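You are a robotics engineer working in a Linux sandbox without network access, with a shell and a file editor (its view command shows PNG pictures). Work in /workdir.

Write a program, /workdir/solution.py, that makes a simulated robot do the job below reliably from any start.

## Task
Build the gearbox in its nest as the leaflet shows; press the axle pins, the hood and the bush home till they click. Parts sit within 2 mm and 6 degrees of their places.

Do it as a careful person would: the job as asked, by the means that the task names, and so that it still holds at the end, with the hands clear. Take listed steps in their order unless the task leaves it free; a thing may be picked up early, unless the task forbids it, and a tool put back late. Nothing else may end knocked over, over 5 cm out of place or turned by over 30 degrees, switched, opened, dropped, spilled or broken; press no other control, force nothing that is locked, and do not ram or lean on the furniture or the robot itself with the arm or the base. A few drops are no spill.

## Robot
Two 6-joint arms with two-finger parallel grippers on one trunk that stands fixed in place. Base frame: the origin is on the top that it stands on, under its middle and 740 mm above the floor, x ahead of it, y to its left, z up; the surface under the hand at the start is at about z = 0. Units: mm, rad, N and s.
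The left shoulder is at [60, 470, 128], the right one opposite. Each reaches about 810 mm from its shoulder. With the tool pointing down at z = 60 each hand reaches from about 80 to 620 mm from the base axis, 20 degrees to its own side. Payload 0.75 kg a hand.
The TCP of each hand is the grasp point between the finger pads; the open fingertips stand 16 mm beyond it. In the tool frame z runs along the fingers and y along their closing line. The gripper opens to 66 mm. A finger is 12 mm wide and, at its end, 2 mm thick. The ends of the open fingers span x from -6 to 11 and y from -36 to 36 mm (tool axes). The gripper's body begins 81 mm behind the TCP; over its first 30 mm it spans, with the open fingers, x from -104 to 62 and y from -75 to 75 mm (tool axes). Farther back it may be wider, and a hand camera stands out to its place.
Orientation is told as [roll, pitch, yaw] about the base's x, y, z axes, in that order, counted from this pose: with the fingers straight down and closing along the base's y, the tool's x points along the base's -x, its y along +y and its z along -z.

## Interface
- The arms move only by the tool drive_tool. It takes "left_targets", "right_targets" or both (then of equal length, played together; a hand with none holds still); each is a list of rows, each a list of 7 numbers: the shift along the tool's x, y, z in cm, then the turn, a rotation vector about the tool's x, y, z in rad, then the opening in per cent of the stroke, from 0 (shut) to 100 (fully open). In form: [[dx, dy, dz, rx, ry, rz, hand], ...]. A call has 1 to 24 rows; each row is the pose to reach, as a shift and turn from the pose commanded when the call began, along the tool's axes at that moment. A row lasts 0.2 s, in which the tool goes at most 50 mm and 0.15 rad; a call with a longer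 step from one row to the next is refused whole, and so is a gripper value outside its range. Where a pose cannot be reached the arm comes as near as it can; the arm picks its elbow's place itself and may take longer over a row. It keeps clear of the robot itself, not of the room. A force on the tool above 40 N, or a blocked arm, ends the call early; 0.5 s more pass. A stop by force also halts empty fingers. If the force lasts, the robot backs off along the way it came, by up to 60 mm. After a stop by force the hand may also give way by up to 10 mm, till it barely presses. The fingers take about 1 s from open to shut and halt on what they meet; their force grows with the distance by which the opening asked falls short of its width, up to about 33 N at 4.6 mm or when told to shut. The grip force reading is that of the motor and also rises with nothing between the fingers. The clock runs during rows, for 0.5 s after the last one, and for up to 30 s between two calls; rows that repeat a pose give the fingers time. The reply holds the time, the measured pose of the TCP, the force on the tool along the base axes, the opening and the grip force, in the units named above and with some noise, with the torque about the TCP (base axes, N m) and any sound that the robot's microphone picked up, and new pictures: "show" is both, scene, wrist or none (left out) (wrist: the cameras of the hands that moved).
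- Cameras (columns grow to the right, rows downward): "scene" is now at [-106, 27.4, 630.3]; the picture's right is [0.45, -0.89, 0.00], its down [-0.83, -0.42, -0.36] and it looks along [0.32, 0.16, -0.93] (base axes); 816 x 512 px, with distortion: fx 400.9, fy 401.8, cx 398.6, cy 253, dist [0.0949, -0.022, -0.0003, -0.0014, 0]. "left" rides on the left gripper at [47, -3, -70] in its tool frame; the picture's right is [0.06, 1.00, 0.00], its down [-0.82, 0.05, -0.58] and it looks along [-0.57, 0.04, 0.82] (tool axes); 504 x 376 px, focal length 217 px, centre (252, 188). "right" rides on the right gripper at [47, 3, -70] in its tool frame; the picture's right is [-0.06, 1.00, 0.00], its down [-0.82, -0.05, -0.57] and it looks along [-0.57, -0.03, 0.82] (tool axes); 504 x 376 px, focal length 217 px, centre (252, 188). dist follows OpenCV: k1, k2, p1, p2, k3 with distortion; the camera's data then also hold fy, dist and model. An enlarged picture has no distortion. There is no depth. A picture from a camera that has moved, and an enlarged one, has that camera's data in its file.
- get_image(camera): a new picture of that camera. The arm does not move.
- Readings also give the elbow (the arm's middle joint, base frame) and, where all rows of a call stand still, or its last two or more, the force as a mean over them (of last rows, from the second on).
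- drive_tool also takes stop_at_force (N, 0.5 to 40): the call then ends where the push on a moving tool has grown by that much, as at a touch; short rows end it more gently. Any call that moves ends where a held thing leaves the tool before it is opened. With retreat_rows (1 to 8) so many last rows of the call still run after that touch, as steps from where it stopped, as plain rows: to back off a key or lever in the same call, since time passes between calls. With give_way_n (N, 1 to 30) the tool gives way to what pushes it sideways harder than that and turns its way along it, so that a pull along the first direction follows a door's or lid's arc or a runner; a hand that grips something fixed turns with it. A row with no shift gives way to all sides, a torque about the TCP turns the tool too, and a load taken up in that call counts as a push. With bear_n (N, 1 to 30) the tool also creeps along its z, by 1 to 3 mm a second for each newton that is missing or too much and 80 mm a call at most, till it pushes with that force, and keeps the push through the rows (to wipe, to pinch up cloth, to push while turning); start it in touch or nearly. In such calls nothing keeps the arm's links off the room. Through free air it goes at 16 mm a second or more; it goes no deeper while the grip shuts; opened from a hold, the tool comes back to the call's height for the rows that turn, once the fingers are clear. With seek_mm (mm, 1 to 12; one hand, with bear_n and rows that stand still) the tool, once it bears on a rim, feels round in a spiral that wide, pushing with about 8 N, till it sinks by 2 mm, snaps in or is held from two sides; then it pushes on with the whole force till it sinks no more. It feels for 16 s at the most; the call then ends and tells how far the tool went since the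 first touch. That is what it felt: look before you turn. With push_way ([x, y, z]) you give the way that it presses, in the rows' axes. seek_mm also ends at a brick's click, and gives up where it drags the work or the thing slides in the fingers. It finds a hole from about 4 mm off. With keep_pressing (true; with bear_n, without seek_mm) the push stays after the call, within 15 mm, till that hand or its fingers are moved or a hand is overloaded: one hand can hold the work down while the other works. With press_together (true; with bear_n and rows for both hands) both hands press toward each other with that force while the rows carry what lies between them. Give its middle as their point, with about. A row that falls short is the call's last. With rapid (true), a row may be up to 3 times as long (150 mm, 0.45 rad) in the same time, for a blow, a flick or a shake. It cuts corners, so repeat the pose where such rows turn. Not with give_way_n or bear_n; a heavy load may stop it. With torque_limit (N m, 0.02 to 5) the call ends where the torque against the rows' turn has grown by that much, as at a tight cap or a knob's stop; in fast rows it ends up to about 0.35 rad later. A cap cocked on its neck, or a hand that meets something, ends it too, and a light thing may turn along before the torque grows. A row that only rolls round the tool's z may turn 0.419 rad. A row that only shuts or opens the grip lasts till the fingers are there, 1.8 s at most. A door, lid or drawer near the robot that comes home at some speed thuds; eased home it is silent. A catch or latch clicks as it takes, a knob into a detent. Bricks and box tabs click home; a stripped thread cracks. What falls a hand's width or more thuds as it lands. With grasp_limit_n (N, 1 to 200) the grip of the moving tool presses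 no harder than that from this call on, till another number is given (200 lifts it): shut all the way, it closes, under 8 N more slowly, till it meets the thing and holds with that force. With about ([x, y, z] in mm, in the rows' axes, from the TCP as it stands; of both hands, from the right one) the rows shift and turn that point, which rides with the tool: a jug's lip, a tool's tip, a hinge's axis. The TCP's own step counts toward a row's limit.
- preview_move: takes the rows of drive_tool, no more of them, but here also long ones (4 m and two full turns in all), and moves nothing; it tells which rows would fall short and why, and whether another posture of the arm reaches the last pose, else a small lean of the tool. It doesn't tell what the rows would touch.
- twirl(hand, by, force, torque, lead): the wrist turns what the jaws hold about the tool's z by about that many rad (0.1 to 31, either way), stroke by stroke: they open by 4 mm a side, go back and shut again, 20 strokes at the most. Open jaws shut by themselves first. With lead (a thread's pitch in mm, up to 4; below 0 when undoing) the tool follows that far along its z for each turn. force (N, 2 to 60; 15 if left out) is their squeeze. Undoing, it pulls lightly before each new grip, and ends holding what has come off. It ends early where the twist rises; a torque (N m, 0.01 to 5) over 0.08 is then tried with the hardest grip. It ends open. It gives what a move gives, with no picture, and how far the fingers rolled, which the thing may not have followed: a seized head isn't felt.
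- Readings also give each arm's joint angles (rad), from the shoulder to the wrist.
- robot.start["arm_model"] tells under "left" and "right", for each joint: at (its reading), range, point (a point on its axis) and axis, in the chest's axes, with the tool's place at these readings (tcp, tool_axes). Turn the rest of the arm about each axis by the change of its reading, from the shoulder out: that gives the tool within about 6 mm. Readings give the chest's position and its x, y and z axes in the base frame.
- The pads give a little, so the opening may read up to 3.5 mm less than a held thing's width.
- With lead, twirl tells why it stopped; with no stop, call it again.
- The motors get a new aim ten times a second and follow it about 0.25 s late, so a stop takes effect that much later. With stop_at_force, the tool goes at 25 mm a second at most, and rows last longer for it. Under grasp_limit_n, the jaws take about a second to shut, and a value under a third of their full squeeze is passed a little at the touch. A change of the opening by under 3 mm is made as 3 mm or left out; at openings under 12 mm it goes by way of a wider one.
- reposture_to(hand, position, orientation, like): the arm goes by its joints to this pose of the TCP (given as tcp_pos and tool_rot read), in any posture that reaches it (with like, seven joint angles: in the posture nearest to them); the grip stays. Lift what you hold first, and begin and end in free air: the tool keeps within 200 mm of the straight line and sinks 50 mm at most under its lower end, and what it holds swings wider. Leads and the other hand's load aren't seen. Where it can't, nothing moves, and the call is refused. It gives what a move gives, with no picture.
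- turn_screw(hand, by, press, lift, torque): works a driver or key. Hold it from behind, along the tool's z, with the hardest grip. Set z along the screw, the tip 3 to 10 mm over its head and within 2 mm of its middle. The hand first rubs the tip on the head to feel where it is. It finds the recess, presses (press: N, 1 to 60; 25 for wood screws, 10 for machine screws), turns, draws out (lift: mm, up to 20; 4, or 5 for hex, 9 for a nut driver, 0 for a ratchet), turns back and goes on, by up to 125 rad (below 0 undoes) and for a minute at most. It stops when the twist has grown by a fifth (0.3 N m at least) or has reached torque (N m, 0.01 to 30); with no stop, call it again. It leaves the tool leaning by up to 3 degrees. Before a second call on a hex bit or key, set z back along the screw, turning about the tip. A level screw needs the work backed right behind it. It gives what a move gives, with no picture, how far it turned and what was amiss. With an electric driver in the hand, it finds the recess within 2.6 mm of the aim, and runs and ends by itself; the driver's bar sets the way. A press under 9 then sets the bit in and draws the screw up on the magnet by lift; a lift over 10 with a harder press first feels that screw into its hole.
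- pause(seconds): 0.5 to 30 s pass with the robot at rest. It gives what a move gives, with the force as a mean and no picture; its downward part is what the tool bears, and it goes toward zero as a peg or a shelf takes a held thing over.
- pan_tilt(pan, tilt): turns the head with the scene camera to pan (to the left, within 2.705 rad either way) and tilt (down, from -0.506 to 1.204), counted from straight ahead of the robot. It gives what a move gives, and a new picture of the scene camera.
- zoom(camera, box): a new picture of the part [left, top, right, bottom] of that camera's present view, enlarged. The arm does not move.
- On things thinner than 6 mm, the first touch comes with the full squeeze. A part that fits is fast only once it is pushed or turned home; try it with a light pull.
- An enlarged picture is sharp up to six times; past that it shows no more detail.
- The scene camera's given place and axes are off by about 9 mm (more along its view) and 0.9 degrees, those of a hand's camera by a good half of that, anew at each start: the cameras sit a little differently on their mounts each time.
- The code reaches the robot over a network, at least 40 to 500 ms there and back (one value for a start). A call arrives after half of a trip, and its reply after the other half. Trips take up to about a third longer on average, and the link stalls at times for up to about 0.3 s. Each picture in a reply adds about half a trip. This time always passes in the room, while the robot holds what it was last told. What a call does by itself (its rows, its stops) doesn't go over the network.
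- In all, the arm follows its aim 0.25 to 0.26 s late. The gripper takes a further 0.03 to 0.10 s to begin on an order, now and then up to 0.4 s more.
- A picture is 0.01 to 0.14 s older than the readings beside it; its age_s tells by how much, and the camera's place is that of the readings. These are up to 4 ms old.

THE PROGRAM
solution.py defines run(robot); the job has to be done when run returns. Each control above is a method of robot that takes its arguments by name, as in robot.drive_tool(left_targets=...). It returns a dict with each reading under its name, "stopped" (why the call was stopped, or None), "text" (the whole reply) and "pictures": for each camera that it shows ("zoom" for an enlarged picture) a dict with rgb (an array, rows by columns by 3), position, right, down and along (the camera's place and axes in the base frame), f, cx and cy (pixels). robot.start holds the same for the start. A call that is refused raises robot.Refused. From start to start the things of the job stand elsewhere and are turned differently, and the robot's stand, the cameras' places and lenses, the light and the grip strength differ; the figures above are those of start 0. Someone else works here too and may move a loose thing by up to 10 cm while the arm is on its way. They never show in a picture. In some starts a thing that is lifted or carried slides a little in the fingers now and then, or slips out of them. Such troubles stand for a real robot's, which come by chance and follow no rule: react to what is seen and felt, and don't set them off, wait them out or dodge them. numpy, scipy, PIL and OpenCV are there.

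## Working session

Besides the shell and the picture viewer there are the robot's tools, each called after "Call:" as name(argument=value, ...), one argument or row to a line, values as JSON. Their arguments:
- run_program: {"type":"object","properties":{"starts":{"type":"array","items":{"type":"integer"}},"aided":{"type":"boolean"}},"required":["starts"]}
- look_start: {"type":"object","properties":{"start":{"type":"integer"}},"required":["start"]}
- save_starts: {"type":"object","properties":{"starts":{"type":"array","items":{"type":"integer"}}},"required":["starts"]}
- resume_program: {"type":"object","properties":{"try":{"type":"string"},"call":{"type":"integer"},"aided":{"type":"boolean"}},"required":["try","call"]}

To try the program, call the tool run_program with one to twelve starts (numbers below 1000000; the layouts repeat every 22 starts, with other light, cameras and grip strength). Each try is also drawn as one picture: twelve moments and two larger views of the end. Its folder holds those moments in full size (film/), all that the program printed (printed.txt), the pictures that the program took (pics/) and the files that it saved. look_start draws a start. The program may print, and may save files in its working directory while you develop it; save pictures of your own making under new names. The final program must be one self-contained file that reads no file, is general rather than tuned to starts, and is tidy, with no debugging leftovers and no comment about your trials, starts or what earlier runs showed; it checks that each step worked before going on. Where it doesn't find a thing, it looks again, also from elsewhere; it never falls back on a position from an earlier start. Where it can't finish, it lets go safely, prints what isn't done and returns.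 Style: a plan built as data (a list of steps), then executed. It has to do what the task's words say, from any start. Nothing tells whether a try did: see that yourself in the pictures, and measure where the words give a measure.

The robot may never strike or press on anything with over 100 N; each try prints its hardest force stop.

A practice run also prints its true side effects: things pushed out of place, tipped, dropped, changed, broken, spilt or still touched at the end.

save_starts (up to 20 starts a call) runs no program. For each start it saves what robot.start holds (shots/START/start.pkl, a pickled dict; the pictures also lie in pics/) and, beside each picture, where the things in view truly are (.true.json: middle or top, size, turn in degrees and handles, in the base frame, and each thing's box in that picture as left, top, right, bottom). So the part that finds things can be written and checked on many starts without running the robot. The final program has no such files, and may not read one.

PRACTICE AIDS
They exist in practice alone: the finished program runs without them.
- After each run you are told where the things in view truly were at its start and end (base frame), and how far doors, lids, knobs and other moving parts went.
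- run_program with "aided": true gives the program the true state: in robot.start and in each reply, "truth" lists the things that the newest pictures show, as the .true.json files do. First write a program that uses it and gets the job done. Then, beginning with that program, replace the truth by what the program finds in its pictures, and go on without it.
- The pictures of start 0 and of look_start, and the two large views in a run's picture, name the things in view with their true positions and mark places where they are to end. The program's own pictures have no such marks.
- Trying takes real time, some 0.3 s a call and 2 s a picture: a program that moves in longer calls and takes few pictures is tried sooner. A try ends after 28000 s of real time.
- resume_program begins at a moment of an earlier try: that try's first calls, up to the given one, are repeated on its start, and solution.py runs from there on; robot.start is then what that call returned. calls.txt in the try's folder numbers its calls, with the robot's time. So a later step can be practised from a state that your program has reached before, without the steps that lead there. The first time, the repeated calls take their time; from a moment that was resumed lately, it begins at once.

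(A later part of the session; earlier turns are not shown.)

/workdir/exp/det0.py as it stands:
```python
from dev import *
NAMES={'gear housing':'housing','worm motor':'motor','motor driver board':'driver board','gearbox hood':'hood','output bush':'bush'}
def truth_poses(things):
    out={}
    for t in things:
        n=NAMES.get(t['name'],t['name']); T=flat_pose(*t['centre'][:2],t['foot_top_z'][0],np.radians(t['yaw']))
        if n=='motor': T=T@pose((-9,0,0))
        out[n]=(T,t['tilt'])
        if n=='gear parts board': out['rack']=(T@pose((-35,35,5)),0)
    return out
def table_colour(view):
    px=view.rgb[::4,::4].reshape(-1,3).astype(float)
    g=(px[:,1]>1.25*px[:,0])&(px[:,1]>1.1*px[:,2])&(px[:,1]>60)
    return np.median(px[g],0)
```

```bash
cd /workdir && cat src/d_arm.py src/e_hand.py src/e_head.py
```

```text
# ---------------------------------------------------------------- the arms

STROKE = 66.0
TCP_TO_TIP = pose((2.5, 0, 16))
JOINTS = [0, 1, 3, 4, 5, 6]
JOINT_SETS = [np.flatnonzero([(n >> j) & 1 for j in range(6)]) for n in range(1, 64)]
PLAY = np.array([3.4, 22.0, 9.0, 2.4, 4.2, 2.2]) * 1e-3
SAG = np.array([0.0, -7.0, 0.0, 8.0, 0.0, -4.0]) * 1e-3
JITTER = np.array([1.0, 2.0, 4.0, 2.2, 3.0, 3.0]) * 1e-3
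STIFFNESS = np.array([90.0, 150.0, 200.0, 130.0, 60.0, 20.0]) * 1e3


class Setback(Exception):
    """A step did not work out; it may be tried again."""


class Chain:
    """Kinematics of one arm, from the joint angles to the grip frame."""

    def __init__(self, model, chest):
        self.rest = np.array(model["at"])[JOINTS]
        self.range = np.array(model["range"])[JOINTS]
        self.points = np.array(model["point"])[JOINTS] + chest
        self.axes = unit(np.array(model["axis"])[JOINTS])
        tool = Rotation.from_matrix(np.array(model["tool_axes"]).T).as_matrix()
        self.end = pose(np.array(model["tcp"]) + chest, tool) @ TCP_TO_TIP

    def forward(self, q):
        rot, shift = np.eye(3), np.zeros(3)
        axes, points = np.zeros((6, 3)), np.zeros((6, 3))
        for j in range(6):
            axes[j], points[j] = rot @ self.axes[j], rot @ self.points[j] + shift
            rot = rot @ turn(self.axes[j] * (q[j] - self.rest[j]))
            shift = points[j] - rot @ self.points[j]
        end = pose(shift, rot) @ self.end
        return end, np.vstack([np.cross(axes, end[:3, 3] - points).T, axes.T])

    def solve(self, target, q):
        """Joint angles near q for a pose, or None."""
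        scale = np.array([1, 1, 1, 200, 200, 200.0])
        for _ in range(25):
            end, jac = self.forward(q)
            miss = gap(target, end) * scale
            if np.abs(miss).max() < 0.005:
                return q
            jac = jac * scale[:, None]
            step = np.linalg.solve(jac.T @ jac + np.eye(6) * 4, jac.T @ miss)
            q = q + step * min(1.0, 0.4 / np.abs(step).max())
        return None


class Arm:
    """One arm, steered in joint space against the play that friction gives each joint."""

    def __init__(self, robot, side):
        self.robot, self.side = robot, side
        self.chain = Chain(robot.start["arm_model"][side], np.array(robot.start["chest position"]))
        self.offsets = np.zeros(6)
        self.jaws = STROKE
        self.clicks = 0
        self.take(robot.start)
        self.aim = self.q.copy()
        self.play = PLAY.copy()
        self.doubt = np.tile(np.diag([0.01 ** 2, 0.002 ** 2]), (6, 1, 1))

    def take(self, reply):
        self.reply = reply
        tool = Rotation.from_euler("xyz", reply[self.side + "_tool_rot"]).as_matrix() @ TOOL_DOWN
        self.q = np.array(reply[self.side + "_joint angles"])[JOINTS]
        self.sense(pose(reply[self.side + "_tcp_pos"], tool) @ TCP_TO_TIP)
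        self.opening = float(reply[self.side + "_opening"])
        self.force = np.array(reply[self.side + "_wrist_force"], float)
        self.clicks += any(sound in str(reply.get("heard")) for sound in ("snap", "click"))

    def sense(self, read):
        self.read = read
        solved = self.chain.solve(read, self.q)
        self.q = self.q if solved is None else solved

    @property
    def grip(self):
        """Where the grip frame truly is, as far as the calibration tells."""
        return self.chain.forward(self.q + self.offsets)[0]

    def angles_along(self, poses, q=None):
        """Readings that put the grip at each pose in turn."""
        q, out = (self.q if q is None else q) + self.offsets, []
        for target in poses:
            q = self.chain.solve(target, q)
            if q is None or np.any(q - self.offsets < self.chain.range[:, 0]) or np.any(q - self.offsets > self.chain.range[:, 1]):
                raise Setback("the %s hand cannot reach there" % self.side)
            out.append(q - self.offsets)
        return out

    def rows_for(self, aims, opening):
        back = inv(self.chain.forward(self.aim)[0] @ inv(TCP_TO_TIP))
        tools = [back @ self.chain.forward(q)[0] @ inv(TCP_TO_TIP) for q in aims]
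        return {self.side + "_targets": [[float(v) for v in np.r_[t[:3, 3] / 10, turn_of(t[:3, :3]), 100 * min(opening / STROKE, 1)]] for t in tools]}

    def send(self, aims, **options):
        """Plays joint aims as rows; returns whether all of them ran."""
        fine, last = [], self.aim
        for aim in aims:
            step = gap(self.chain.forward(aim)[0], self.chain.forward(last)[0])
            parts = int(max(norm(step[:3]) / 44, norm(step[3:]) / 0.14)) + 1
            fine += [last + (aim - last) * k / parts for k in range(1, parts + 1)]
            last = aim
        for first in range(0, len(fine), 24):
            batch = fine[first:first + 24]
            reply = self.robot.drive_tool(**self.rows_for(batch, self.jaws), **options)
            self.take(reply)
            self.doubt[:, 0, 0] += np.square(0.01 * np.abs(batch[-1] - self.aim).max() + 0.0004)
            self.aim = batch[-1]
            if reply["stopped"] or "out of reach" in reply["text"]:
                self.aim = self.q + SAG
                self.doubt[:] = np.diag([0.012 ** 2, 0.002 ** 2])
                return False
        return True

    def leading(self, path):
        """Aims that lead the joints along a path of readings, each ahead of it by the joint's play."""
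        aims, side, mark = [], np.zeros(6), self.q.copy()
        for q in path:
            moved = np.abs(q - mark) > 0.0003
            side = np.where(moved, np.sign(q - mark), side)
            mark = np.where(moved, q, mark)
            aims.append(q + SAG + self.play * side)
        return aims, side

    def follow(self, path, free=True, **options):
        """Runs along a path and comes to rest; a move through free air also teaches the joints' sag and play."""
        aims, side = self.leading(path)
        before = self.q
        if not self.send(aims + aims[-1:] + [path[-1] + SAG], **options):
            return False
        for j in range(6 if free else 0):
            way = side[j] or np.sign(self.q[j] - before[j]) * (abs(self.q[j] - before[j]) > 0.005)
            if way:
                seen = np.array([1.0, way])
                gain = self.doubt[j] @ seen / (seen @ self.doubt[j] @ seen + JITTER[j] ** 2)
                surprise = np.clip(path[-1][j] - self.q[j] + self.play[j] * (side[j] - way), -0.03, 0.03)
                self.aim[j] -= gain[0] * surprise
                self.play[j] = np.clip(self.play[j] + gain[1] * surprise, 0.4 * PLAY[j], 2.0 * PLAY[j])
                self.doubt[j] -= np.outer(gain, seen @ self.doubt[j])
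                self.doubt[j] += np.diag([0.0003 ** 2, 0.0001 ** 2])
        return True

    def path_to(self, target, pace=30.0):
        start = self.grip
        step = gap(target, start)
        parts = int(max(norm(step[:3]) / pace, norm(step[3:]) / 0.12)) + 1
        return self.angles_along([nudged(start, step * k / parts) for k in range(1, parts + 1)])

    def line(self, target, pace=30.0, **options):
        """A straight move of the grip; pace in mm a row."""
        return self.follow(self.path_to(target, pace), **options)

    def levers(self, point):
        """How a point that rides with the grip moves with each joint."""
        end, jac = self.chain.forward(self.q + self.offsets)
        jac[:3] += np.cross(jac[3:].T, end[:3, :3] @ point).T
        return jac

    def miss(self, target, point, above=0.0):
        """The step onto the shoulder's arc through a pose, so high above that pose; with its change by joint."""
        jac, shear = self.levers(point), np.eye(6)
        shear[:2, 2] = -jac[:2, 1] / jac[2, 1]
        return shear @ gap(target @ pose(point), self.grip @ pose(point)) + above * np.eye(6)[2], shear @ jac

    def trim(self, miss, jac, within):
        """One correction by as few joints as will do."""
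        scale = 1 / np.array(within)[[0, 0, 1, 2, 2, 3]]
        miss, jac = miss * scale, jac * scale[:, None]
        jolt = np.square(jac * JITTER).sum(0)
        best, least = None, np.inf
        for joints in JOINT_SETS:
            step = np.linalg.lstsq(jac[:, joints], miss, rcond=None)[0]
            cost = np.square(miss - jac[:, joints] @ step).sum() + 0.5 * jolt[joints].sum()
            if cost < least:
                best, least = (joints, step), cost
        q = self.q.copy()
        q[best[0]] += 0.85 * best[1]
        return self.follow([q])

    def settle(self, target, within, point=np.zeros(3), above=0.0, tries=6):
        """Trims till a point that rides with the grip is within (across, upward, tilt, yaw) of its place."""
        for left in range(tries, -1, -1):
            miss, jac = self.miss(target, point, above)
            note("      settle", miss * DEG)  #dev
            if all(np.array([norm(miss[:2]), abs(miss[2]), norm(miss[3:5]), abs(miss[5])]) < within):
                return True
            if not left or not self.trim(miss, jac, within):
                return False

    def sink(self, depth):
        """Goes down by the shoulder alone, which strays least; what is in the way is only touched lightly."""
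        step = -depth / self.levers(np.zeros(3))[2, 1] * np.eye(6)[1]
        rows = int(abs(depth) / 2.5) + 1
        aims = self.leading([self.q + step * k / rows for k in range(1, rows + 1)])[0]
        return self.send(aims + aims[-1:])

    def wiggle(self, radius):
        """Circles sideways about the present aim, by the base and the wrist's pitch."""
        jac, aims = self.levers(np.zeros(3)), []
        swing = radius / np.linalg.norm(jac[:2, [0, 4]], axis=0) + PLAY[[0, 4]]
        for a in np.arange(12) * math.pi / 6:
            aims.append(self.aim.copy())
            aims[-1][[0, 4]] += swing * [math.sin(a), math.sin(3 * a)]
        return self.send(aims + [self.aim])

    def press(self, target, force, rows=4, hold=2, pace=2.0, **options):
        """Goes to a pose and adds the joint deflections that push along the tool with a force; leaves the push on."""
        path = self.path_to(target, pace)
        end, jac = self.chain.forward(path[-1] + self.offsets)
        bend = jac[:3].T @ (force * end[:3, 2]) / STIFFNESS
        aims, side = self.leading(path)
        side = np.where(np.abs(bend) > self.play / 2, np.sign(bend), side)
        last = path[-1] + SAG + self.play * side + bend
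        aims += [aims[-1] + (last - aims[-1]) * k / rows for k in range(1, rows + 1)]
        return self.send(aims + aims[-1:] * hold, **options)

    def relax(self):
        return self.send([self.q + SAG])

    def set_jaws(self, opening, **options):
        self.jaws = opening
        self.send([self.aim], **options)


# ---------------------------------------------------------------- hands with their cameras

OFFSET_SPREAD = np.array([0.03, 0.02, 0.02, 0.06, 0.04, 0.04])


def downward(place, yaw):
    """The grip's pose with the fingers straight down and its camera looking along yaw."""
    return pose(place, turn((0, 0, yaw)) @ TOOL_DOWN)


def raised(t, height):
    return pose(t[:3, 3] + height * UP, t[:3, :3])


def in_axes(t, *sigmas):
    """Information of errors that are independent along and about the axes of a pose."""
    rot = np.kron(np.eye(2), t[:3, :3])
    return rot @ spread(*sigmas) @ rot.T


class Hand(Arm):
    def __init__(self, robot, side):
        super().__init__(robot, side)
        self.sign = 1 if side == "left" else -1
        self.base = np.array([60.0, 470.0 * self.sign])
        self.load = self.held = None
        self.sightings = []
        view = View(robot.start["pictures"][side])
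        self.nominal = self.mount = inv(self.read) @ view.read
        view.frame = self.mount
        fingers, home = finger_shape(self.opening), np.eye(4)
        guesses = sweep(fingers, [home], lattice(np.eye(3), (19.5, 19.5, 19.5), (1.5, 1.5, 1.5)), view, 3)
        fit = best_of(refine(fingers, g, [view], spread(9, 9, 9, 0.01, 0.01, 0.01), anchor=home) for g in guesses)
        self.mount = inv(fit.pose) @ self.mount
        self.whole, self.gain = view, balance(view)

    def look(self, point=None, span=None):
        """A picture from the hand: all of it, or enlarged to show span mm round a point."""
        if point is None:
            view = View(self.robot.get_image(camera=self.side)["pictures"][self.side])
        else:
            whole = self.whole
            whole.frame = self.grip @ self.mount
            pixel, depth = whole.project(point)
            size = np.array([whole.width, whole.height])
            box = np.round(size * np.clip(span * whole.f / depth / whole.height, 1 / 6, 1))
            corner = np.round(np.clip(pixel - box / 2, 0, size - box))
            view = View(self.robot.zoom(camera=self.side, box=[int(v) for v in np.r_[corner, corner + box]])["pictures"]["zoom"])
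        self.sense(view.read @ inv(self.nominal))
        self.gain = balance(view) if self.gain is None else self.gain
        view.grip, view.q, view.gain = self.grip, self.q, self.gain
        view.frame = view.grip @ self.mount
        view.covers = [(finger_shape(self.opening + 0.6, 70), view.grip), (MAST, np.eye(4))]
        return view


def calibrate(hands, nest):
    """Fits each arm's joint offsets, and the nest's pose, to all sightings of the nest."""

    def misses(x):
        where = flat_pose(*x[12:])
        out = [x[:12] / np.tile(OFFSET_SPREAD, 2), gap(where, nest)[[0, 1, 2, 5]] / [12, 12, 1.5, 0.05]]
        for hand, offsets in zip(hands, (x[:6], x[6:12])):
            for q, seen in hand.sightings:
                out.append(gap(hand.chain.forward(q + offsets)[0] @ seen, where) / [0.5, 0.5, 0.5, 0.008, 0.008, 0.004])
        return np.concatenate(out)

    start = np.r_[hands[0].offsets, hands[1].offsets, nest[:3, 3], yaw_of(nest)]
    x = least_squares(misses, start, loss="soft_l1", f_scale=2.0, x_scale="jac").x
    hands[0].offsets, hands[1].offsets = x[:6], x[6:12]
    return flat_pose(*x[12:])


# ---------------------------------------------------------------- the head

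AREA = np.array([(-280.0, -450.0), (430.0, 450.0)])
HEAD_TILT, DETAIL = 1.204, 1.6


def lens(view):
    """The matrix from directions in the base frame to a view's pixels."""
    return np.array([[view.f, 0, view.cx - 0.5], [0, view.f, view.cy - 0.5], [0, 0, 1]]) @ view.frame[:3, :3].T


def table_places(step, z):
    places = lattice(np.eye(3)[:2], (AREA[1] - AREA[0]) / 2 - 25, (step, step))
    return places + [*AREA.mean(0), z]


class Head:
    def __init__(self, robot):
        self.robot = robot
        self.slants = {}
        self.covers = [(MAST, np.eye(4))]

    def overview(self, pan):
        """A picture of the top as if taken straight down, put together from enlarged pictures."""
        whole = View(self.robot.pan_tilt(pan=pan, tilt=HEAD_TILT)["pictures"]["scene"])
        eye, gain = whole.frame[:3, 3], balance(whole)
        rows, columns = (int(n) for n in (AREA[1] - AREA[0]) * DETAIL)
        cy, cx = (AREA[1] - eye[:2]) * DETAIL
        canvas = np.tile((TABLE / gain).astype(np.uint8), (rows, columns, 1))
        top = View(dict(rgb=canvas, f=eye[2] * DETAIL, cx=cx, cy=cy, position=eye, right=(0, -1, 0), down=(-1, 0, 0), along=(0, 0, -1)))
        size, pixels = np.array([whole.width, whole.height]), whole.project(table_places(30, 0))[0]
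        for corner in lattice(np.eye(2), (1, 1), (1, 1)) * 0.32 + 0.32:
            low, high = corner * size, (corner + 0.36) * size
            if ((pixels > low) & (pixels < high)).all(1).sum() > 3:
                tile = View(self.robot.zoom(camera="scene", box=[int(v) for v in np.r_[low, high]])["pictures"]["zoom"])
                warp = lens(top) @ np.linalg.inv(lens(tile))
                cv2.warpPerspective(tile.rgb, warp, (columns, rows), top.rgb, borderMode=cv2.BORDER_TRANSPARENT)
        top.pan, top.camera, top.gain, top.covers = pan, whole.frame, gain, self.covers
        if self.slants:
            top.frame = top.camera @ self.slants[min(self.slants, key=lambda p: abs(p - pan))] @ inv(top.camera) @ top.read
        note_view(top)  #dev
        return top

    def align(self, view, seen, true):
        """Learns how the camera sits on its mount from a level thing whose true pose is known."""
        fix = flat_pose(*true[:3, 3], yaw_of(true)) @ inv(flat_pose(*seen[:3, 3], yaw_of(seen)))
        self.slants[view.pan] = inv(view.camera) @ fix @ view.camera
        view.frame = fix @ view.read


def find_leaflet(views):
    """Where the leaflet stands: the place with the most paper inside its outline and the most bare top outside it."""
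    foot = [(0, y, 3, 1, 0, 0) for y in np.linspace(-200, 200, 24)]
    sides = [(-z / math.tan(LEAFLET_SLOPE), s * 210, z, 0, s, 0) for z in np.linspace(10, 150, 12) for s in (1, -1)]
    rim = np.array(foot + sides)
    shifts = lattice(np.eye(3)[:2], (90, 330), (4, 5)) + [-110, 0, 0]
    maps = [(view, likeness(view, PAPER, 2), agreement(view, TABLE, 0.8, 0.15)) for view in views]
    fits = []
    for yaw in np.radians(np.arange(-12, 13, 1.5)):
        inner, outer = (carry(flat_pose(0, 0, 0, yaw), rim[:, :3] + d * rim[:, 3:])[None] + shifts[:, None] for d in (-4, 5))
        score = sum((view.lookup(paper, inner) * view.lookup(bare, outer)).mean(1) for view, paper, bare in maps)
        fits.append(Fit(flat_pose(*shifts[np.argmax(score)], yaw), score.max()))
    return best_of(fits)
```

```bash
cd /workdir && cat src/f_parts.py src/g_room.py src/h_grasp.py
```

```text
# ---------------------------------------------------------------- the parts and their seats


class Part:
    """A part, how it is held and where it goes; poses of seats are in the housing's frame.

    hold is the height of the fingertips on the part and width the opening that it gives. symmetry is how many
    turns of the part look alike (0 for a plain round one), and entry how high above its seat it can first touch.
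    """

    def __init__(self, name, shape, seat, hold, width, symmetry, entry, click=False, rest=3.0, lean=0.63):
        self.name, self.shape, self.seat, self.hold, self.width = name, shape, pose(seat), hold, width
        self.symmetry, self.entry, self.click, self.rest, self.lean = symmetry, entry, click, rest, lean
        self.round = symmetry not in (1, 2)
        self.pin = name.startswith("pin")
        self.long = shape.radius > 50
        self.opening = min(STROKE, width + 13)
        self.span = min(90, 2 * shape.radius + 22)
        self.pose = None
        self.seated = False

    def turns(self):
        """The turns about its axis that leave the part as it is."""
        count = 24 if self.round else self.symmetry
        return [flat_pose(0, 0, 0, 2 * math.pi * k / count) for k in range(count)]

    def holds(self):
        """Poses of the grip on the part, each with how awkward it is."""
        out = []
        for shift in (0, -7, 7, -25, 25, -42, 42) if self.long else (0,):
            height = max(self.hold, 4.8) if abs(shift) > 7 else self.hold
            for pitch in np.arange(-3, 4) * 0.21:
                for yaw in (0, math.pi) if self.symmetry == 1 else (0,):
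                    if abs(pitch) <= self.lean + 0.01:
                        grip = downward((shift, 0, height + 4.5 * abs(math.sin(pitch))), yaw) @ pose(rot=turn((0, pitch, 0)))
                        out.append((grip, 1.5 * abs(pitch / self.lean) + abs(shift) / 15 + 1.5 * (abs(shift) > 7)))
        return out

    def outline(self):
        """Points that bound the part."""
        return box_points(*zip(self.shape.low, self.shape.high), (7 if self.long else 2, 3, 2))


def make_parts():
    parts = [
        Part("housing", housing_shape(), (0, 0, 0), 2.5, 57.8, 1, 5.9),
        Part("motor", motor_shape(), (*POCKET, FLOOR), 7.5, 20.0, 1, 5.6),
        Part("driver board", driver_shape(), np.mean(STUDS, 0), 5.0, 12.1, 2, 5.1),
        Part("output gear", output_gear_shape(), OUTPUT, 9.0, 14.0, 36, 8.4),
        Part("hood", hood_shape(), (0, 0, RIM), 8.0, 58.0, 1, 14.8, click=True),
        Part("bush", bush_shape(), (*OUTPUT[:2], RIM + HOOD_HEIGHT - 2.5), 4.5, 25.0, 0, 13.1, click=True, lean=0.42),
    ]
    gears = [("white gear", 26, WHITE), ("yellow gear", 28, YELLOW), ("red gear", 30, RED)]
    for k, ((x, y, z), (name, teeth, colour)) in enumerate(zip(AXLES, gears)):
        parts.append(Part("pin %d" % (k + 1), pin_shape(), (x, y, FLOOR), 15.5, 4.0, 0, z - FLOOR, click=True, lean=0.42))
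        parts.append(Part(name, gear_shape(teeth, colour), (x, y, z), 4.8, 13.0, teeth, FLOOR + 24 - z, rest=13.0, lean=0.42))
    return {part.name: part for part in parts}


# ---------------------------------------------------------------- room to move

CRUISE = 58.0


def box_points(xs, ys, zs, counts):
    return np.stack(np.meshgrid(*(np.linspace(*ends, n) for ends, n in zip((xs, ys, zs), counts))), -1).reshape(-1, 3)


GRIPPER = np.vstack([
    box_points((-33, 28), (-75, 75), (-115, -97), (3, 7, 2)),
    box_points((30, 59), (-12, 12), (-112, -95), (2, 2, 2)),
    box_points((-106, -60), (-24, 24), (-160, -125), (2, 3, 2)),
    box_points((-25, 25), (-30, 30), (-215, -140), (2, 2, 3)),
])


def finger_points(opening, heights, across):
    return np.array([(x, side * (opening / 2 + min(1.6 + 0.46 * h, 24)), -h) for h in heights for side in (1, -1)
                     for x in np.linspace(-min(5 + 0.343 * h, 28), min(5 + 0.25 * h, 26), across)])


def placed(poses, points):
    """The points carried by each of the poses."""
    poses = np.asarray(poses)
    return points @ poses[:, :3, :3].transpose(0, 2, 1) + poses[:, None, :3, 3]


def from_column(points, centre, radius, height):
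    out, up = np.linalg.norm(points[..., :2] - centre, axis=-1) - radius, points[..., 2] - height
    return np.hypot(np.maximum(out, 0), np.maximum(up, 0)) + np.minimum(np.maximum(out, up), 0)


def facing(grip):
    """The way that a hand's camera looks over the top."""
    return math.atan2(-grip[0, 1], grip[1, 1])


def bearing(hand, place):
    return math.atan2(place[1] - hand.base[1], place[0] - hand.base[0])


def twist(hand, grip):
    """How far the hand is turned from facing away from its shoulder."""
    return wrap(facing(grip) - bearing(hand, grip[:3, 3]))


def between(hand, start, goal, place, share):
    """A grip at a place, with so much of the turn from start to goal done the way that the wrist allows."""
    leans = [downward((0, 0, 0), facing(t))[:3, :3].T @ t[:3, :3] for t in (start, goal)]
    yaw = bearing(hand, place) + twist(hand, start) * (1 - share) + twist(hand, goal) * share
    return downward(place, yaw) @ pose(rot=leans[0] @ turn(share * turn_of(leans[0].T @ leans[1])))


class Room:
    """The large things that a hand must keep clear of."""

    def __init__(self):
        self.leaflet = None

    def distance(self, points):
        x, y, z = np.moveaxis(points, -1, 0)
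        gaps = [from_column(points, 0, 51, 52), from_column(points, 0, 33, 102), x + 330]
        gaps.append(np.hypot(x + MAST_LEAN * np.maximum(z - 100, 0), y) * 0.95 - 20)
        for base in ((60, 470), (60, -470)):
            gaps += [from_column(points, base, 112, 88), from_column(points, base, 45, 260)]
        if self.leaflet is not None:
            x, y, z = np.moveaxis(carry(inv(self.leaflet), points), -1, 0)
            gaps.append(np.max([x * math.sin(LEAFLET_SLOPE) + z * math.cos(LEAFLET_SLOPE), np.abs(y) - 210, z - 265], 0) - 6)
        return np.min(gaps, 0)

    def clearance(self, grips, opening, load=np.zeros((0, 3))):
        """For each pose of the grip, the least distance of the hand and its load from the room."""
        body = placed(grips, GRIPPER)
        rest = placed(grips, np.vstack([finger_points(opening, range(0, 81, 16), 3), load]))
        return np.min([self.distance(body).min(1), body[..., 2].min(1) - 32, self.distance(rest).min(1)], 0)

    def route(self, hand, start, goal, opening, load):
        """Poses from start to goal, by the shortest way round the room's things."""
        ends = self.clearance([start, goal], opening, load)
        a, b = start[:3, 3], goal[:3, 3]
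        corners = [np.r_[x, y * hand.sign, (a[2] + b[2]) / 2] for x in range(-60, 300, 50) for y in range(-40, 320, 50)]
        ways = [((a + b) / 2, 0.5)] + [(corner, share) for corner in corners for share in (0.5, 0.0, 1.0)]
        ways.sort(key=lambda way: round(norm(way[0] - a) + norm(way[0] - b) + 40 * abs(way[1] - 0.5)))
        swing = abs(twist(hand, goal) - twist(hand, start))
        best, least = None, np.inf
        for via, share in ways:
            path = []
            for p, q, s, t in ((a, via, 0.0, share), (via, b, share, 1.0)):
                count = int(max(norm(q - p) / 30, swing * (t - s) / 0.15)) + 1
                path += [between(hand, start, goal, p + (q - p) * k / count, s + (t - s) * k / count) for k in range(1, count + 1)]
            wanted = np.minimum(20, np.min([end - 1 + 0.08 * np.linalg.norm(np.array(path)[:, :3, 3] - p, axis=1) for end, p in zip(ends, (a, b))], 0))
            clear = self.clearance(path, opening, load)
            short = (wanted - clear).max()
            if short <= 0:
                return path
            if short < least and clear.min() > min(3, ends.min() - 1):
                best, least = path, short
        if best is None:
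            raise Setback("the %s hand has no clear way there" % hand.side)
        return best


# ---------------------------------------------------------------- choosing how to take a part


class Grasp:
    """pick is the grip's pose in the part's frame as it lies, and hold the one that the shut jaws will give."""

    def __init__(self, hand, hold, pick, seat, cost):
        self.hand, self.hold, self.pick, self.seat, self.cost = hand, hold, pick, seat, cost


def cruising(grip, load=np.zeros((0, 3))):
    """The grip raised till it and its load pass over everything on the top."""
    return raised(grip, max(0.0, CRUISE - min([grip[2, 3], *carry(grip, load)[:, 2]])))


class Planner:
    def __init__(self, robot, hands, room):
        self.robot, self.hands, self.room = robot, hands, room

    def strain(self, hand, grips, opening, load, clutter):
        """How awkward each pose of the grip is; infinite where there is no room for it."""
        grips = np.array(grips)
        lifted = grips + [[0, 0, 0, 0], [0, 0, 0, 0], [0, 0, 0, 1], [0, 0, 0, 0]] * np.array([0, 25, 55])[:, None, None, None]
        clear = np.min([self.room.clearance(g, opening, load if k else load[:0]) for k, g in enumerate(lifted)], 0)
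        tips = placed(grips, np.vstack([finger_points(o, (0, 2, 4, 7, 10, 14, 18, 23), 6) for o in (opening, opening - 4)]))
        near = np.minimum(clutter.query(tips, distance_upper_bound=4)[0], tips[..., 2] + 1).min(1)
        reach = np.linalg.norm(placed(grips, np.array([[0, 0, -200.0]]))[:, 0, :2] - hand.base, axis=1)
        twists = np.abs([twist(hand, grip) for grip in grips])
        cost = np.square(np.maximum(20 - clear, 0) / 5) + 1.5 * np.square(np.maximum(3.5 - near, 0))
        cost += np.square(np.arccos(-np.maximum(grips[:, 2, 2], -1)) / 0.4) + 0.3 * twists ** 2 + (twists / 2.6) ** 8
        cost += np.square(np.maximum(reach - 500, 0) / 50)
        return np.where((clear > 2) & (reach < 615) & (twists < 2.95), cost, np.inf)

    def reaches(self, hand, grip, opening):
        """Whether the arm gets to a pose and a little way round it."""
        try:
            way = self.room.route(hand, cruising(hand.grip), cruising(grip), opening, np.zeros((0, 3)))
            way += [nudged(grip, np.r_[x, y, 0, 0, 0, 0.02 * x]) for x, y in ((0, 0), (3, 0), (0, 3), (-3, 0), (0, -3))]
            path = hand.angles_along(way)
            path = path[:-6:len(path) // 18 + 1] + path[-6:]
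            return "fall short" not in self.robot.preview_move(**hand.rows_for(path, opening))["text"]
        except (Setback, self.robot.Refused):
            return False

    def choose(self, part, around, seat=None, around_seat=None, hands=None):
        """The easiest grasp of a part among the clutter around it; with a seat, one that also serves to put it there."""
        options, turns = [], part.turns()
        rolls = [pose(rot=turn((roll, 0, 0))) for roll in ((0,) if part.round or part.long else (0, -0.17, 0.17, -0.3, 0.3))]
        for hand in hands or self.hands:
            for hold, cost in part.holds():
                load = carry(inv(hold), part.outline())
                picks = [(t @ hold, t @ hold @ roll) for t in turns for roll in rolls]
                taking = self.strain(hand, [part.pose @ pick for _, pick in picks], part.opening, load, around)
                taking += np.tile([(norm(turn_of(roll[:3, :3])) / 0.13) ** 2 for roll in rolls], len(turns))
                putting = np.zeros(1)
                if seat is not None and np.isfinite(taking).any():
                    putting = self.strain(hand, [seat @ t @ hold for t in turns], part.width + 5, load, around_seat)
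                for i in np.argsort(taking)[:3]:
                    for j in np.argsort(putting)[:3]:
                        goal = None if seat is None else seat @ turns[j] @ hold
                        options.append(Grasp(hand, *picks[i], goal, cost + taking[i] + putting[j]))
        verdicts = {}
        for grasp in sorted(options, key=lambda option: option.cost)[:30]:
            ends = [(part.pose @ grasp.pick, part.opening)] + [(grasp.seat, part.width + 5)] * (seat is not None)
            for grip, opening in ends if np.isfinite(grasp.cost) else []:
                key = (grasp.hand.side, grip.round(2).tobytes())
                if key not in verdicts:
                    verdicts[key] = self.reaches(grasp.hand, grip, opening)
                if not verdicts[key]:
                    break
            else:
                return grasp if np.isfinite(grasp.cost) else None
        return None
```

```bash
cd /workdir && cat exp/e9.py exp/devlog.py exp/plan0.py
```

```text
note=say
def facing(t): return yaw_of(t@pose(rot=TOOL_DOWN))
class Job:
    def __init__(self,robot):
        self.robot=robot; self.hands=[Hand(robot,'right'),Hand(robot,'left')]; self.parts=make_parts()
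    def assembly(self,nest=True):
        sh=Shape()
        if nest: sh.add(nest_shape(),pose((0,0,-NEST_FLOOR)))
        for p in self.parts.values():
            if p.seated: sh.add(p.shape,p.seat)
        return sh.done()
    def spot(self,hand,shape,guess,reach,span,prior,yaws=(0,),point=None,others=(),name=''):
        view=hand.look(); views=[view]
        scale=view.f/norm(guess[:3,3]-view.frame[:3,3])
        if reach>3:
            slack=max(2,min(5,reach*scale/8)); st=slack/scale*0.6
            c=sweep(shape,[nudged(guess,np.r_[0,0,0,0,0,a]) for a in yaws],lattice(np.eye(3)[:2],(reach,reach),(st,st)),view,slack,4)
            fit=best_of(refine(shape,T,views,prior,max(2,2*slack/scale),others) for T in c)
        else: fit=refine(shape,guess,views,prior,reach,others)
        views.append(hand.look(carry(fit.pose,shape.middle if point is None else point),span))
        fit=refine(shape,fit.pose,views,prior,1.5,others,anchor=guess)
        say('  spot',name,fit.score,fit.count,gap(fit.pose,guess)*DEG,'pic',views[-1].n); mark('spot',views,[(name,fit.pose)])
        return fit,views
    def teeth(self,part,where,views,prior,others=()):
        turns=np.arange(4)*np.pi/2/part.symmetry if part.symmetry>2 else [0]
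        return best_of(refine(part.shape,where@flat_pose(0,0,0,a),views,prior,1.5,others) for a in turns)
    def pick(self,hand,part,yaw):
        say('PICK',part.name,hand.side,self.robot.n)
        G=lambda:downward(carry(part.pose,(0,0,part.hold)),yaw if part.round else yaw_of(part.pose)+yaw)
        hand.jaws=min(100,(part.width+14)/STROKE*100)
        top=part.shape.high[2]-part.hold; span=min(80,2*part.shape.radius+20)
        hand.line(raised(hand.grip,max(0,80-hand.grip[2,3])));hand.line(raised(G(),70)); hand.line(raised(G(),top+25))
        prior=spread(20,20,1.5,.02,.02,.2)
        if part.name.startswith('pin'):
            rest=[(p.shape,p.pose) for p in self.parts.values() if p.name.startswith('pin') and not p.seated]
            slots={'pin 1':-35,'pin 2':0,'pin 3':35}
            sh=Shape().add(rack_shape(),np.eye(4))
            for n,x in slots.items():
                if not self.parts[n].seated: sh.add(pin_shape(),pose((x,0,0)))
            self.rack=self.spot(hand,sh.done(),self.rack,12,70,prior,(-.05,0,.05),np.array([slots[part.name],0,10.]),name='rack')[0].pose
            part.pose=self.rack@pose((slots[part.name],0,0))
        else:
            fit,views=self.spot(hand,part.shape,part.pose,12,span,prior,np.arange(3)*2*np.pi/3/part.symmetry if part.symmetry>2 else(0,),name=part.name)
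            part.pose=self.teeth(part,fit.pose,views,prior).pose
        hand.line(raised(G(),min(top,10)+4),pace=12)
        if not part.name.startswith('pin'): part.pose=self.spot(hand,part.shape,part.pose,2,span,prior,name=part.name)[0].pose
        hand.settle(raised(G(),min(top,10)+3),(1.5,2.5,.03,.03)); hand.line(raised(G(),1),pace=5)
        hand.settle(G(),(1.0,0.9,.03,.03))
        hand.set_jaws(0); say('  shut',hand.opening,hand.reply[hand.side+'_finger_force'],gap(G(),hand.grip)*DEG)
        self.held=inv(hand.grip)@part.pose; self.held[1,3]=0
        hand.line(raised(hand.grip,12),pace=4); hand.line(raised(hand.grip,75-hand.grip[2,3])); say('  up',hand.opening)
    def refit(self,hand,part,asm,first):
        g=hand.grip; span=min(90,max(45,2*part.shape.radius+15))
        views=[hand.look(),hand.look(carry(g@self.held,part.shape.middle*[1,1,0]),span)]; g=views[-1].grip
        views[0].frame=views[0].frame
        prior=in_axes(g,1.5,.4,.5,.015,.06,.1 if part.symmetry>2 else .015 if part.symmetry else 1e-4)
        f=self.teeth(part,g@self.held,views,prior) if first else refine(part.shape,g@self.held,views,prior,1.5)
        say('  held',f.score,f.count,gap(inv(g)@f.pose,self.held)*DEG,'pic',views[-1].n); self.held=inv(g)@f.pose
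        a=refine(asm,self.H,views,spread(1,1,.4,.004,.004,.01),2,[(part.shape,f.pose)])
        if not part.name in('hood','housing'): a=refine(self.assembly(False),a.pose,views,spread(.4,.4,.15,.002,.002,.006),1,[(part.shape,f.pose),(nest_shape(),raised(a.pose,-8))])
        say('  asm',a.score,a.count,gap(a.pose,self.H)*DEG); mark('held',views,[(part.name,f.pose),('assembly',a.pose)])
        return a.pose
    def place(self,hand,part,bias=(0,0)):
        say('PLACE',part.name,hand.side,self.robot.n)
        asm=self.assembly(); H=self.H; want=yaw_of(H)+(0 if hand.side=='right' else np.pi)
        seat=part.seat
        if part.symmetry!=1:
            a=wrap(want-facing(H@seat@inv(self.held))); 
            seat=seat@flat_pose(0,0,0,a if part.round else np.pi*round(a/np.pi))
        T=lambda h=0:nudged(H@seat,np.r_[bias,h,0,0,0])@inv(self.held)
        hand.line(raised(T(),max(part.entry+25,85-T()[2,3]))); hand.line(T(part.entry+8),pace=15)
        H=self.refit(hand,part,asm,True)
        within=(0.65,1.6,.03,.2 if part.round else .012)
        for attempt in range(3):
            hand.settle(T(part.entry),(1,)+within[1:],self.held[:3,3],3.5)
            H=self.refit(hand,part,asm,False)
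            hand.settle(T(part.entry),within,self.held[:3,3],3.5)
            left=lambda:gap(hand.grip@self.held,H@seat)
            inside=lambda:left()[2]<part.entry-(0.4 if norm(left()[:2])<1 else 1.5)
            hand.sink(left()[2]-part.entry+min(part.entry+1,4.5)); say('  sunk',left()*DEG,'entry',part.entry,hand.force)
            for r in (1.0,2.0):
                if inside(): break
                hand.wiggle(r); say('  wiggled',left()*DEG,hand.force)
            if inside(): break
            hand.look(carry(H@seat,(0,0,part.entry)),45)
            hand.sink(-8); say('  lifted',left()*DEG)
        bias=(0,0)
        hand.press(T(),1); say('  down',left()*DEG,hand.force,hand.clicks)
        for r in (1.0,2.0):
            if left()[2]<1.0: break
            hand.wiggle(r); say('  wiggled',left()*DEG,hand.force)
        hand.look(carry(H@seat,part.shape.middle),60)
        if part.click:
            for F in(6,12,18,25):
                if hand.clicks>self.clicks or left()[2]<-2: break
                hand.press(hand.grip,F); say('  press',F,left()*DEG,hand.force,hand.clicks)
        self.clicks=hand.clicks
        hand.relax(); hand.set_jaws(min(66,part.width+(8 if part.click else 4))); 
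        hand.line(raised(hand.grip,part.shape.high[2]-part.hold+4),pace=6); hand.line(raised(hand.grip,25))
        fit,views=self.spot(hand,part.shape,H@seat,2,min(90,2*part.shape.radius+25),spread(2,2,2,.05,.05,.1),others=[(asm,H)],name=part.name)
        part.seated=True; part.seat=seat
def from_truth(job,truth):
    names={'gear housing':'housing','worm motor':'motor','motor driver board':'driver board','gearbox hood':'hood','output bush':'bush'}
    for t in truth:
        n=names.get(t['name'],t['name']); T=flat_pose(*t['centre'][:2],t['foot_top_z'][0],np.radians(t['yaw']))
        if n=='motor': T=T@pose((-9,0,0))
        if n in job.parts: job.parts[n].pose=T
        if n=='gear parts board':
            job.rack=T@pose((-35,35,5))
            for k in range(3): job.parts['pin %d'%(k+1)].pose=job.rack@pose((35*k-35,0,0))
def run(robot):
  now=robot.start; robot=Spy(robot); robot.start=pickle.load(open('/workdir/shots/3/start.pkl','rb'))
  try:
    job=Job(robot); R,L=job.hands; job.clicks=0
    cal=pickle.load(open('/workdir/runs/014_start3/cal.pkl','rb'))
    for h,k in((R,'R'),(L,'L')):
        h.offsets,h.mount,h.nominal,h.play=cal[k]; h.take(now); h.aim=h.q+SAG
    job.H=raised(cal['nest'],NEST_FLOOR); job.parts['housing'].seated=True
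    from_truth(job,json.load(open('/workdir/shots/3/pics/000_scene.true.json'))['things'])
    P=job.parts
    last=None
    for name,hand,yaw in [('pin 1',L,-1.57),('pin 2',L,-1.57),('pin 3',L,-1.57),('motor',R,0),('driver board',R,0),('white gear',L,-1.57),('yellow gear',L,-1.57),('red gear',L,-1.57),('output gear',R,1.3),('hood',L,np.pi),('bush',R,0.7)]:
        if last is not None and last is not hand:
            s=1 if last is R else -1; last.line(downward((300,-s*300,200),s*0.6))
        last=hand; job.clicks=hand.clicks
        if name=='hood': hand.line(downward((130,200,90),-1.57))
        job.pick(hand,P[name],yaw)
        if name=='hood': hand.line(downward((130,200,90),-1.57))
        job.place(hand,P[name]); dump_state(job,name.replace(' ',''))
    R.line(downward((300,-300,200),0.6))
  finally: save()


import pickle, time, json
LOG=[];PICS=[];FITS=[]
def strip(r):
    return {k:v for k,v in r.items() if k not in('pictures','truth','arm_model')}
_out=open('out.txt','w')
def say(*a):
    print(*[np.round(x,2) if isinstance(x,(np.ndarray,float)) else x for x in a],file=_out,flush=True)
np.set_printoptions(suppress=True,linewidth=200)
DEG=np.array([1,1,1,57.3,57.3,57.3])
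_view_init=View.__init__
def _vi(s,picture):
    _view_init(s,picture); s.n=len(PICS); cv2.imwrite(f'p{s.n:03d}.png',picture['rgb'][:,:,::-1])
    PICS.append(dict(file=f'p{s.n:03d}.png',meta={a:b for a,b in picture.items() if a!='rgb'},v=s,log=len(LOG)))
View.__init__=_vi
class Spy:
    def __init__(s,robot): s.robot=robot; s.start=robot.start; s.Refused=robot.Refused; s.n=0
    def __getattr__(s,name):
        f=getattr(s.robot,name)
        def call(**k):
            r=f(**k); s.n+=1; LOG.append(dict(call=name,args=k,r=strip(r)))
            if r.get('stopped') or r.get('heard') or 'out of reach' in r['text']: say('   !',s.n,name,str(r.get('stopped'))[:110],r.get('heard'),[l[:150] for l in r['text'].split('\n') if 'out of reach' in l])
            return r
        return call
def mark(tag,views,items):
    FITS.append(dict(tag=tag,views=[(v.n,v.frame.copy()) for v in views],items=[(n,T.copy()) for n,T in items]))
def save():
    for p in PICS:
        v=p.pop('v',None)
        if v is not None: p.update(frame=v.frame,grip=getattr(v,'grip',None),q=getattr(v,'q',None))
    pickle.dump(LOG,open('log.pkl','wb')); pickle.dump(PICS,open('pics.pkl','wb')); pickle.dump(FITS,open('fits.pkl','wb'))
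def dump_state(job,tag):
    import sys,types
    m=sys.modules['<run_path>']=types.ModuleType('<run_path>'); m.__dict__.update(globals())
    robot=job.robot
    for o in [job,*job.hands]: o.robot=None
    for h in job.hands: h.whole.memo={}
    pickle.dump(job,open(f'state_{tag}.pkl','wb'))
    for o in [job,*job.hands]: o.robot=robot
    say('== checkpoint',tag,'call',robot.n,'clock',job.hands[0].reply['clock'],job.hands[1].reply['clock'])
from det0 import *
NESTS={0:(80,-30),7:(80,-30),14:(80,-30),21:(80,-30),2:(80,70),6:(80,70),5:(130,-30)}
LEAF={0:(-90,-105),1:(-78,-55),2:(-70,-15),3:(-74,-155),4:(-74,-115),5:(-70,-95),6:(-78,-55),7:(-122,-205),8:(-82,-160),9:(-66,-165),10:(-82,-70)}
class Fake:
    Refused=KeyError
    def __init__(s,st): s.start=st
    def preview_move(s,**k): return dict(text='ok')
def desc(g,part):
    if g is None: return 'NONE'
    h=g.hand; G=part.pose@g.pick; p=np.degrees(np.arcsin(np.clip(g.hold[2,0],-1,1)))
    return f"{h.side[0]} c{g.cost:.1f} p{p:.0f} s{g.hold[0,3]:.0f} r{np.degrees(norm(gap(g.pick,g.hold)[3:])):.0f} tw{np.degrees(twist(h,G)):.0f}"+(f"/{np.degrees(twist(h,g.seat)):.0f}" if g.seat is not None else '')
if __name__=='__main__':
  robot=Fake(pickle.load(open('shots/0/start.pkl','rb'))); hands=[Hand(robot,'right'),Hand(robot,'left')]
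  for h in hands: h.q=h.angles_along([downward((300,h.sign*300,200),-h.sign*.6)])[0]; h.aim=h.q
  for s in map(int,sys.argv[1:]):
    d=glob.glob(f'runs/021_start{44+s}/truth.json')
    TP=truth_poses(json.load(open(d[0])).values() if d else json.load(open(f'shots/{s}/pics/000_scene.true.json'))['things'])
    room=Room(); room.leaflet=flat_pose(*LEAF.get(s,(-70,-100)),0); pl=Planner(robot,hands,room); parts=make_parts()
    nest=flat_pose(*NESTS.get(s,(130,20)),0,np.pi/2); H=raised(nest,8); out=[]; t0=time.time()
    for n,p in parts.items(): p.pose=TP['rack'][0]@pose((35*int(n[-1])-70,0,0)) if p.pin else TP[n][0] if n in TP else None
    for n in ['housing','pin 1','pin 2','pin 3','motor','driver board','white gear','yellow gear','red gear','output gear','hood','bush']:
        p=parts[n]
        if p.pose is not None:
            tree=cKDTree(np.vstack([carry(nest,NEST.cloud()),carry(TP['rack'][0],RACK.cloud())]+[carry(o.pose,o.shape.cloud()) for o in parts.values() if o is not p and o.pose is not None and (o.seated or norm(gap(o.pose,H)[:2])>80)]))
            g=pl.choose(p,tree,H@p.seat,tree); t=desc(g,p)
            if g is None or g.cost>12: t+=' ALT '+desc(pl.choose(p,tree),p)
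            if g is None or g.cost>5: out.append(n[:6]+' '+t)
        p.pose=H@p.seat; p.seated=True
    print(s,round(time.time()-t0),' | '.join(out),flush=True)
```

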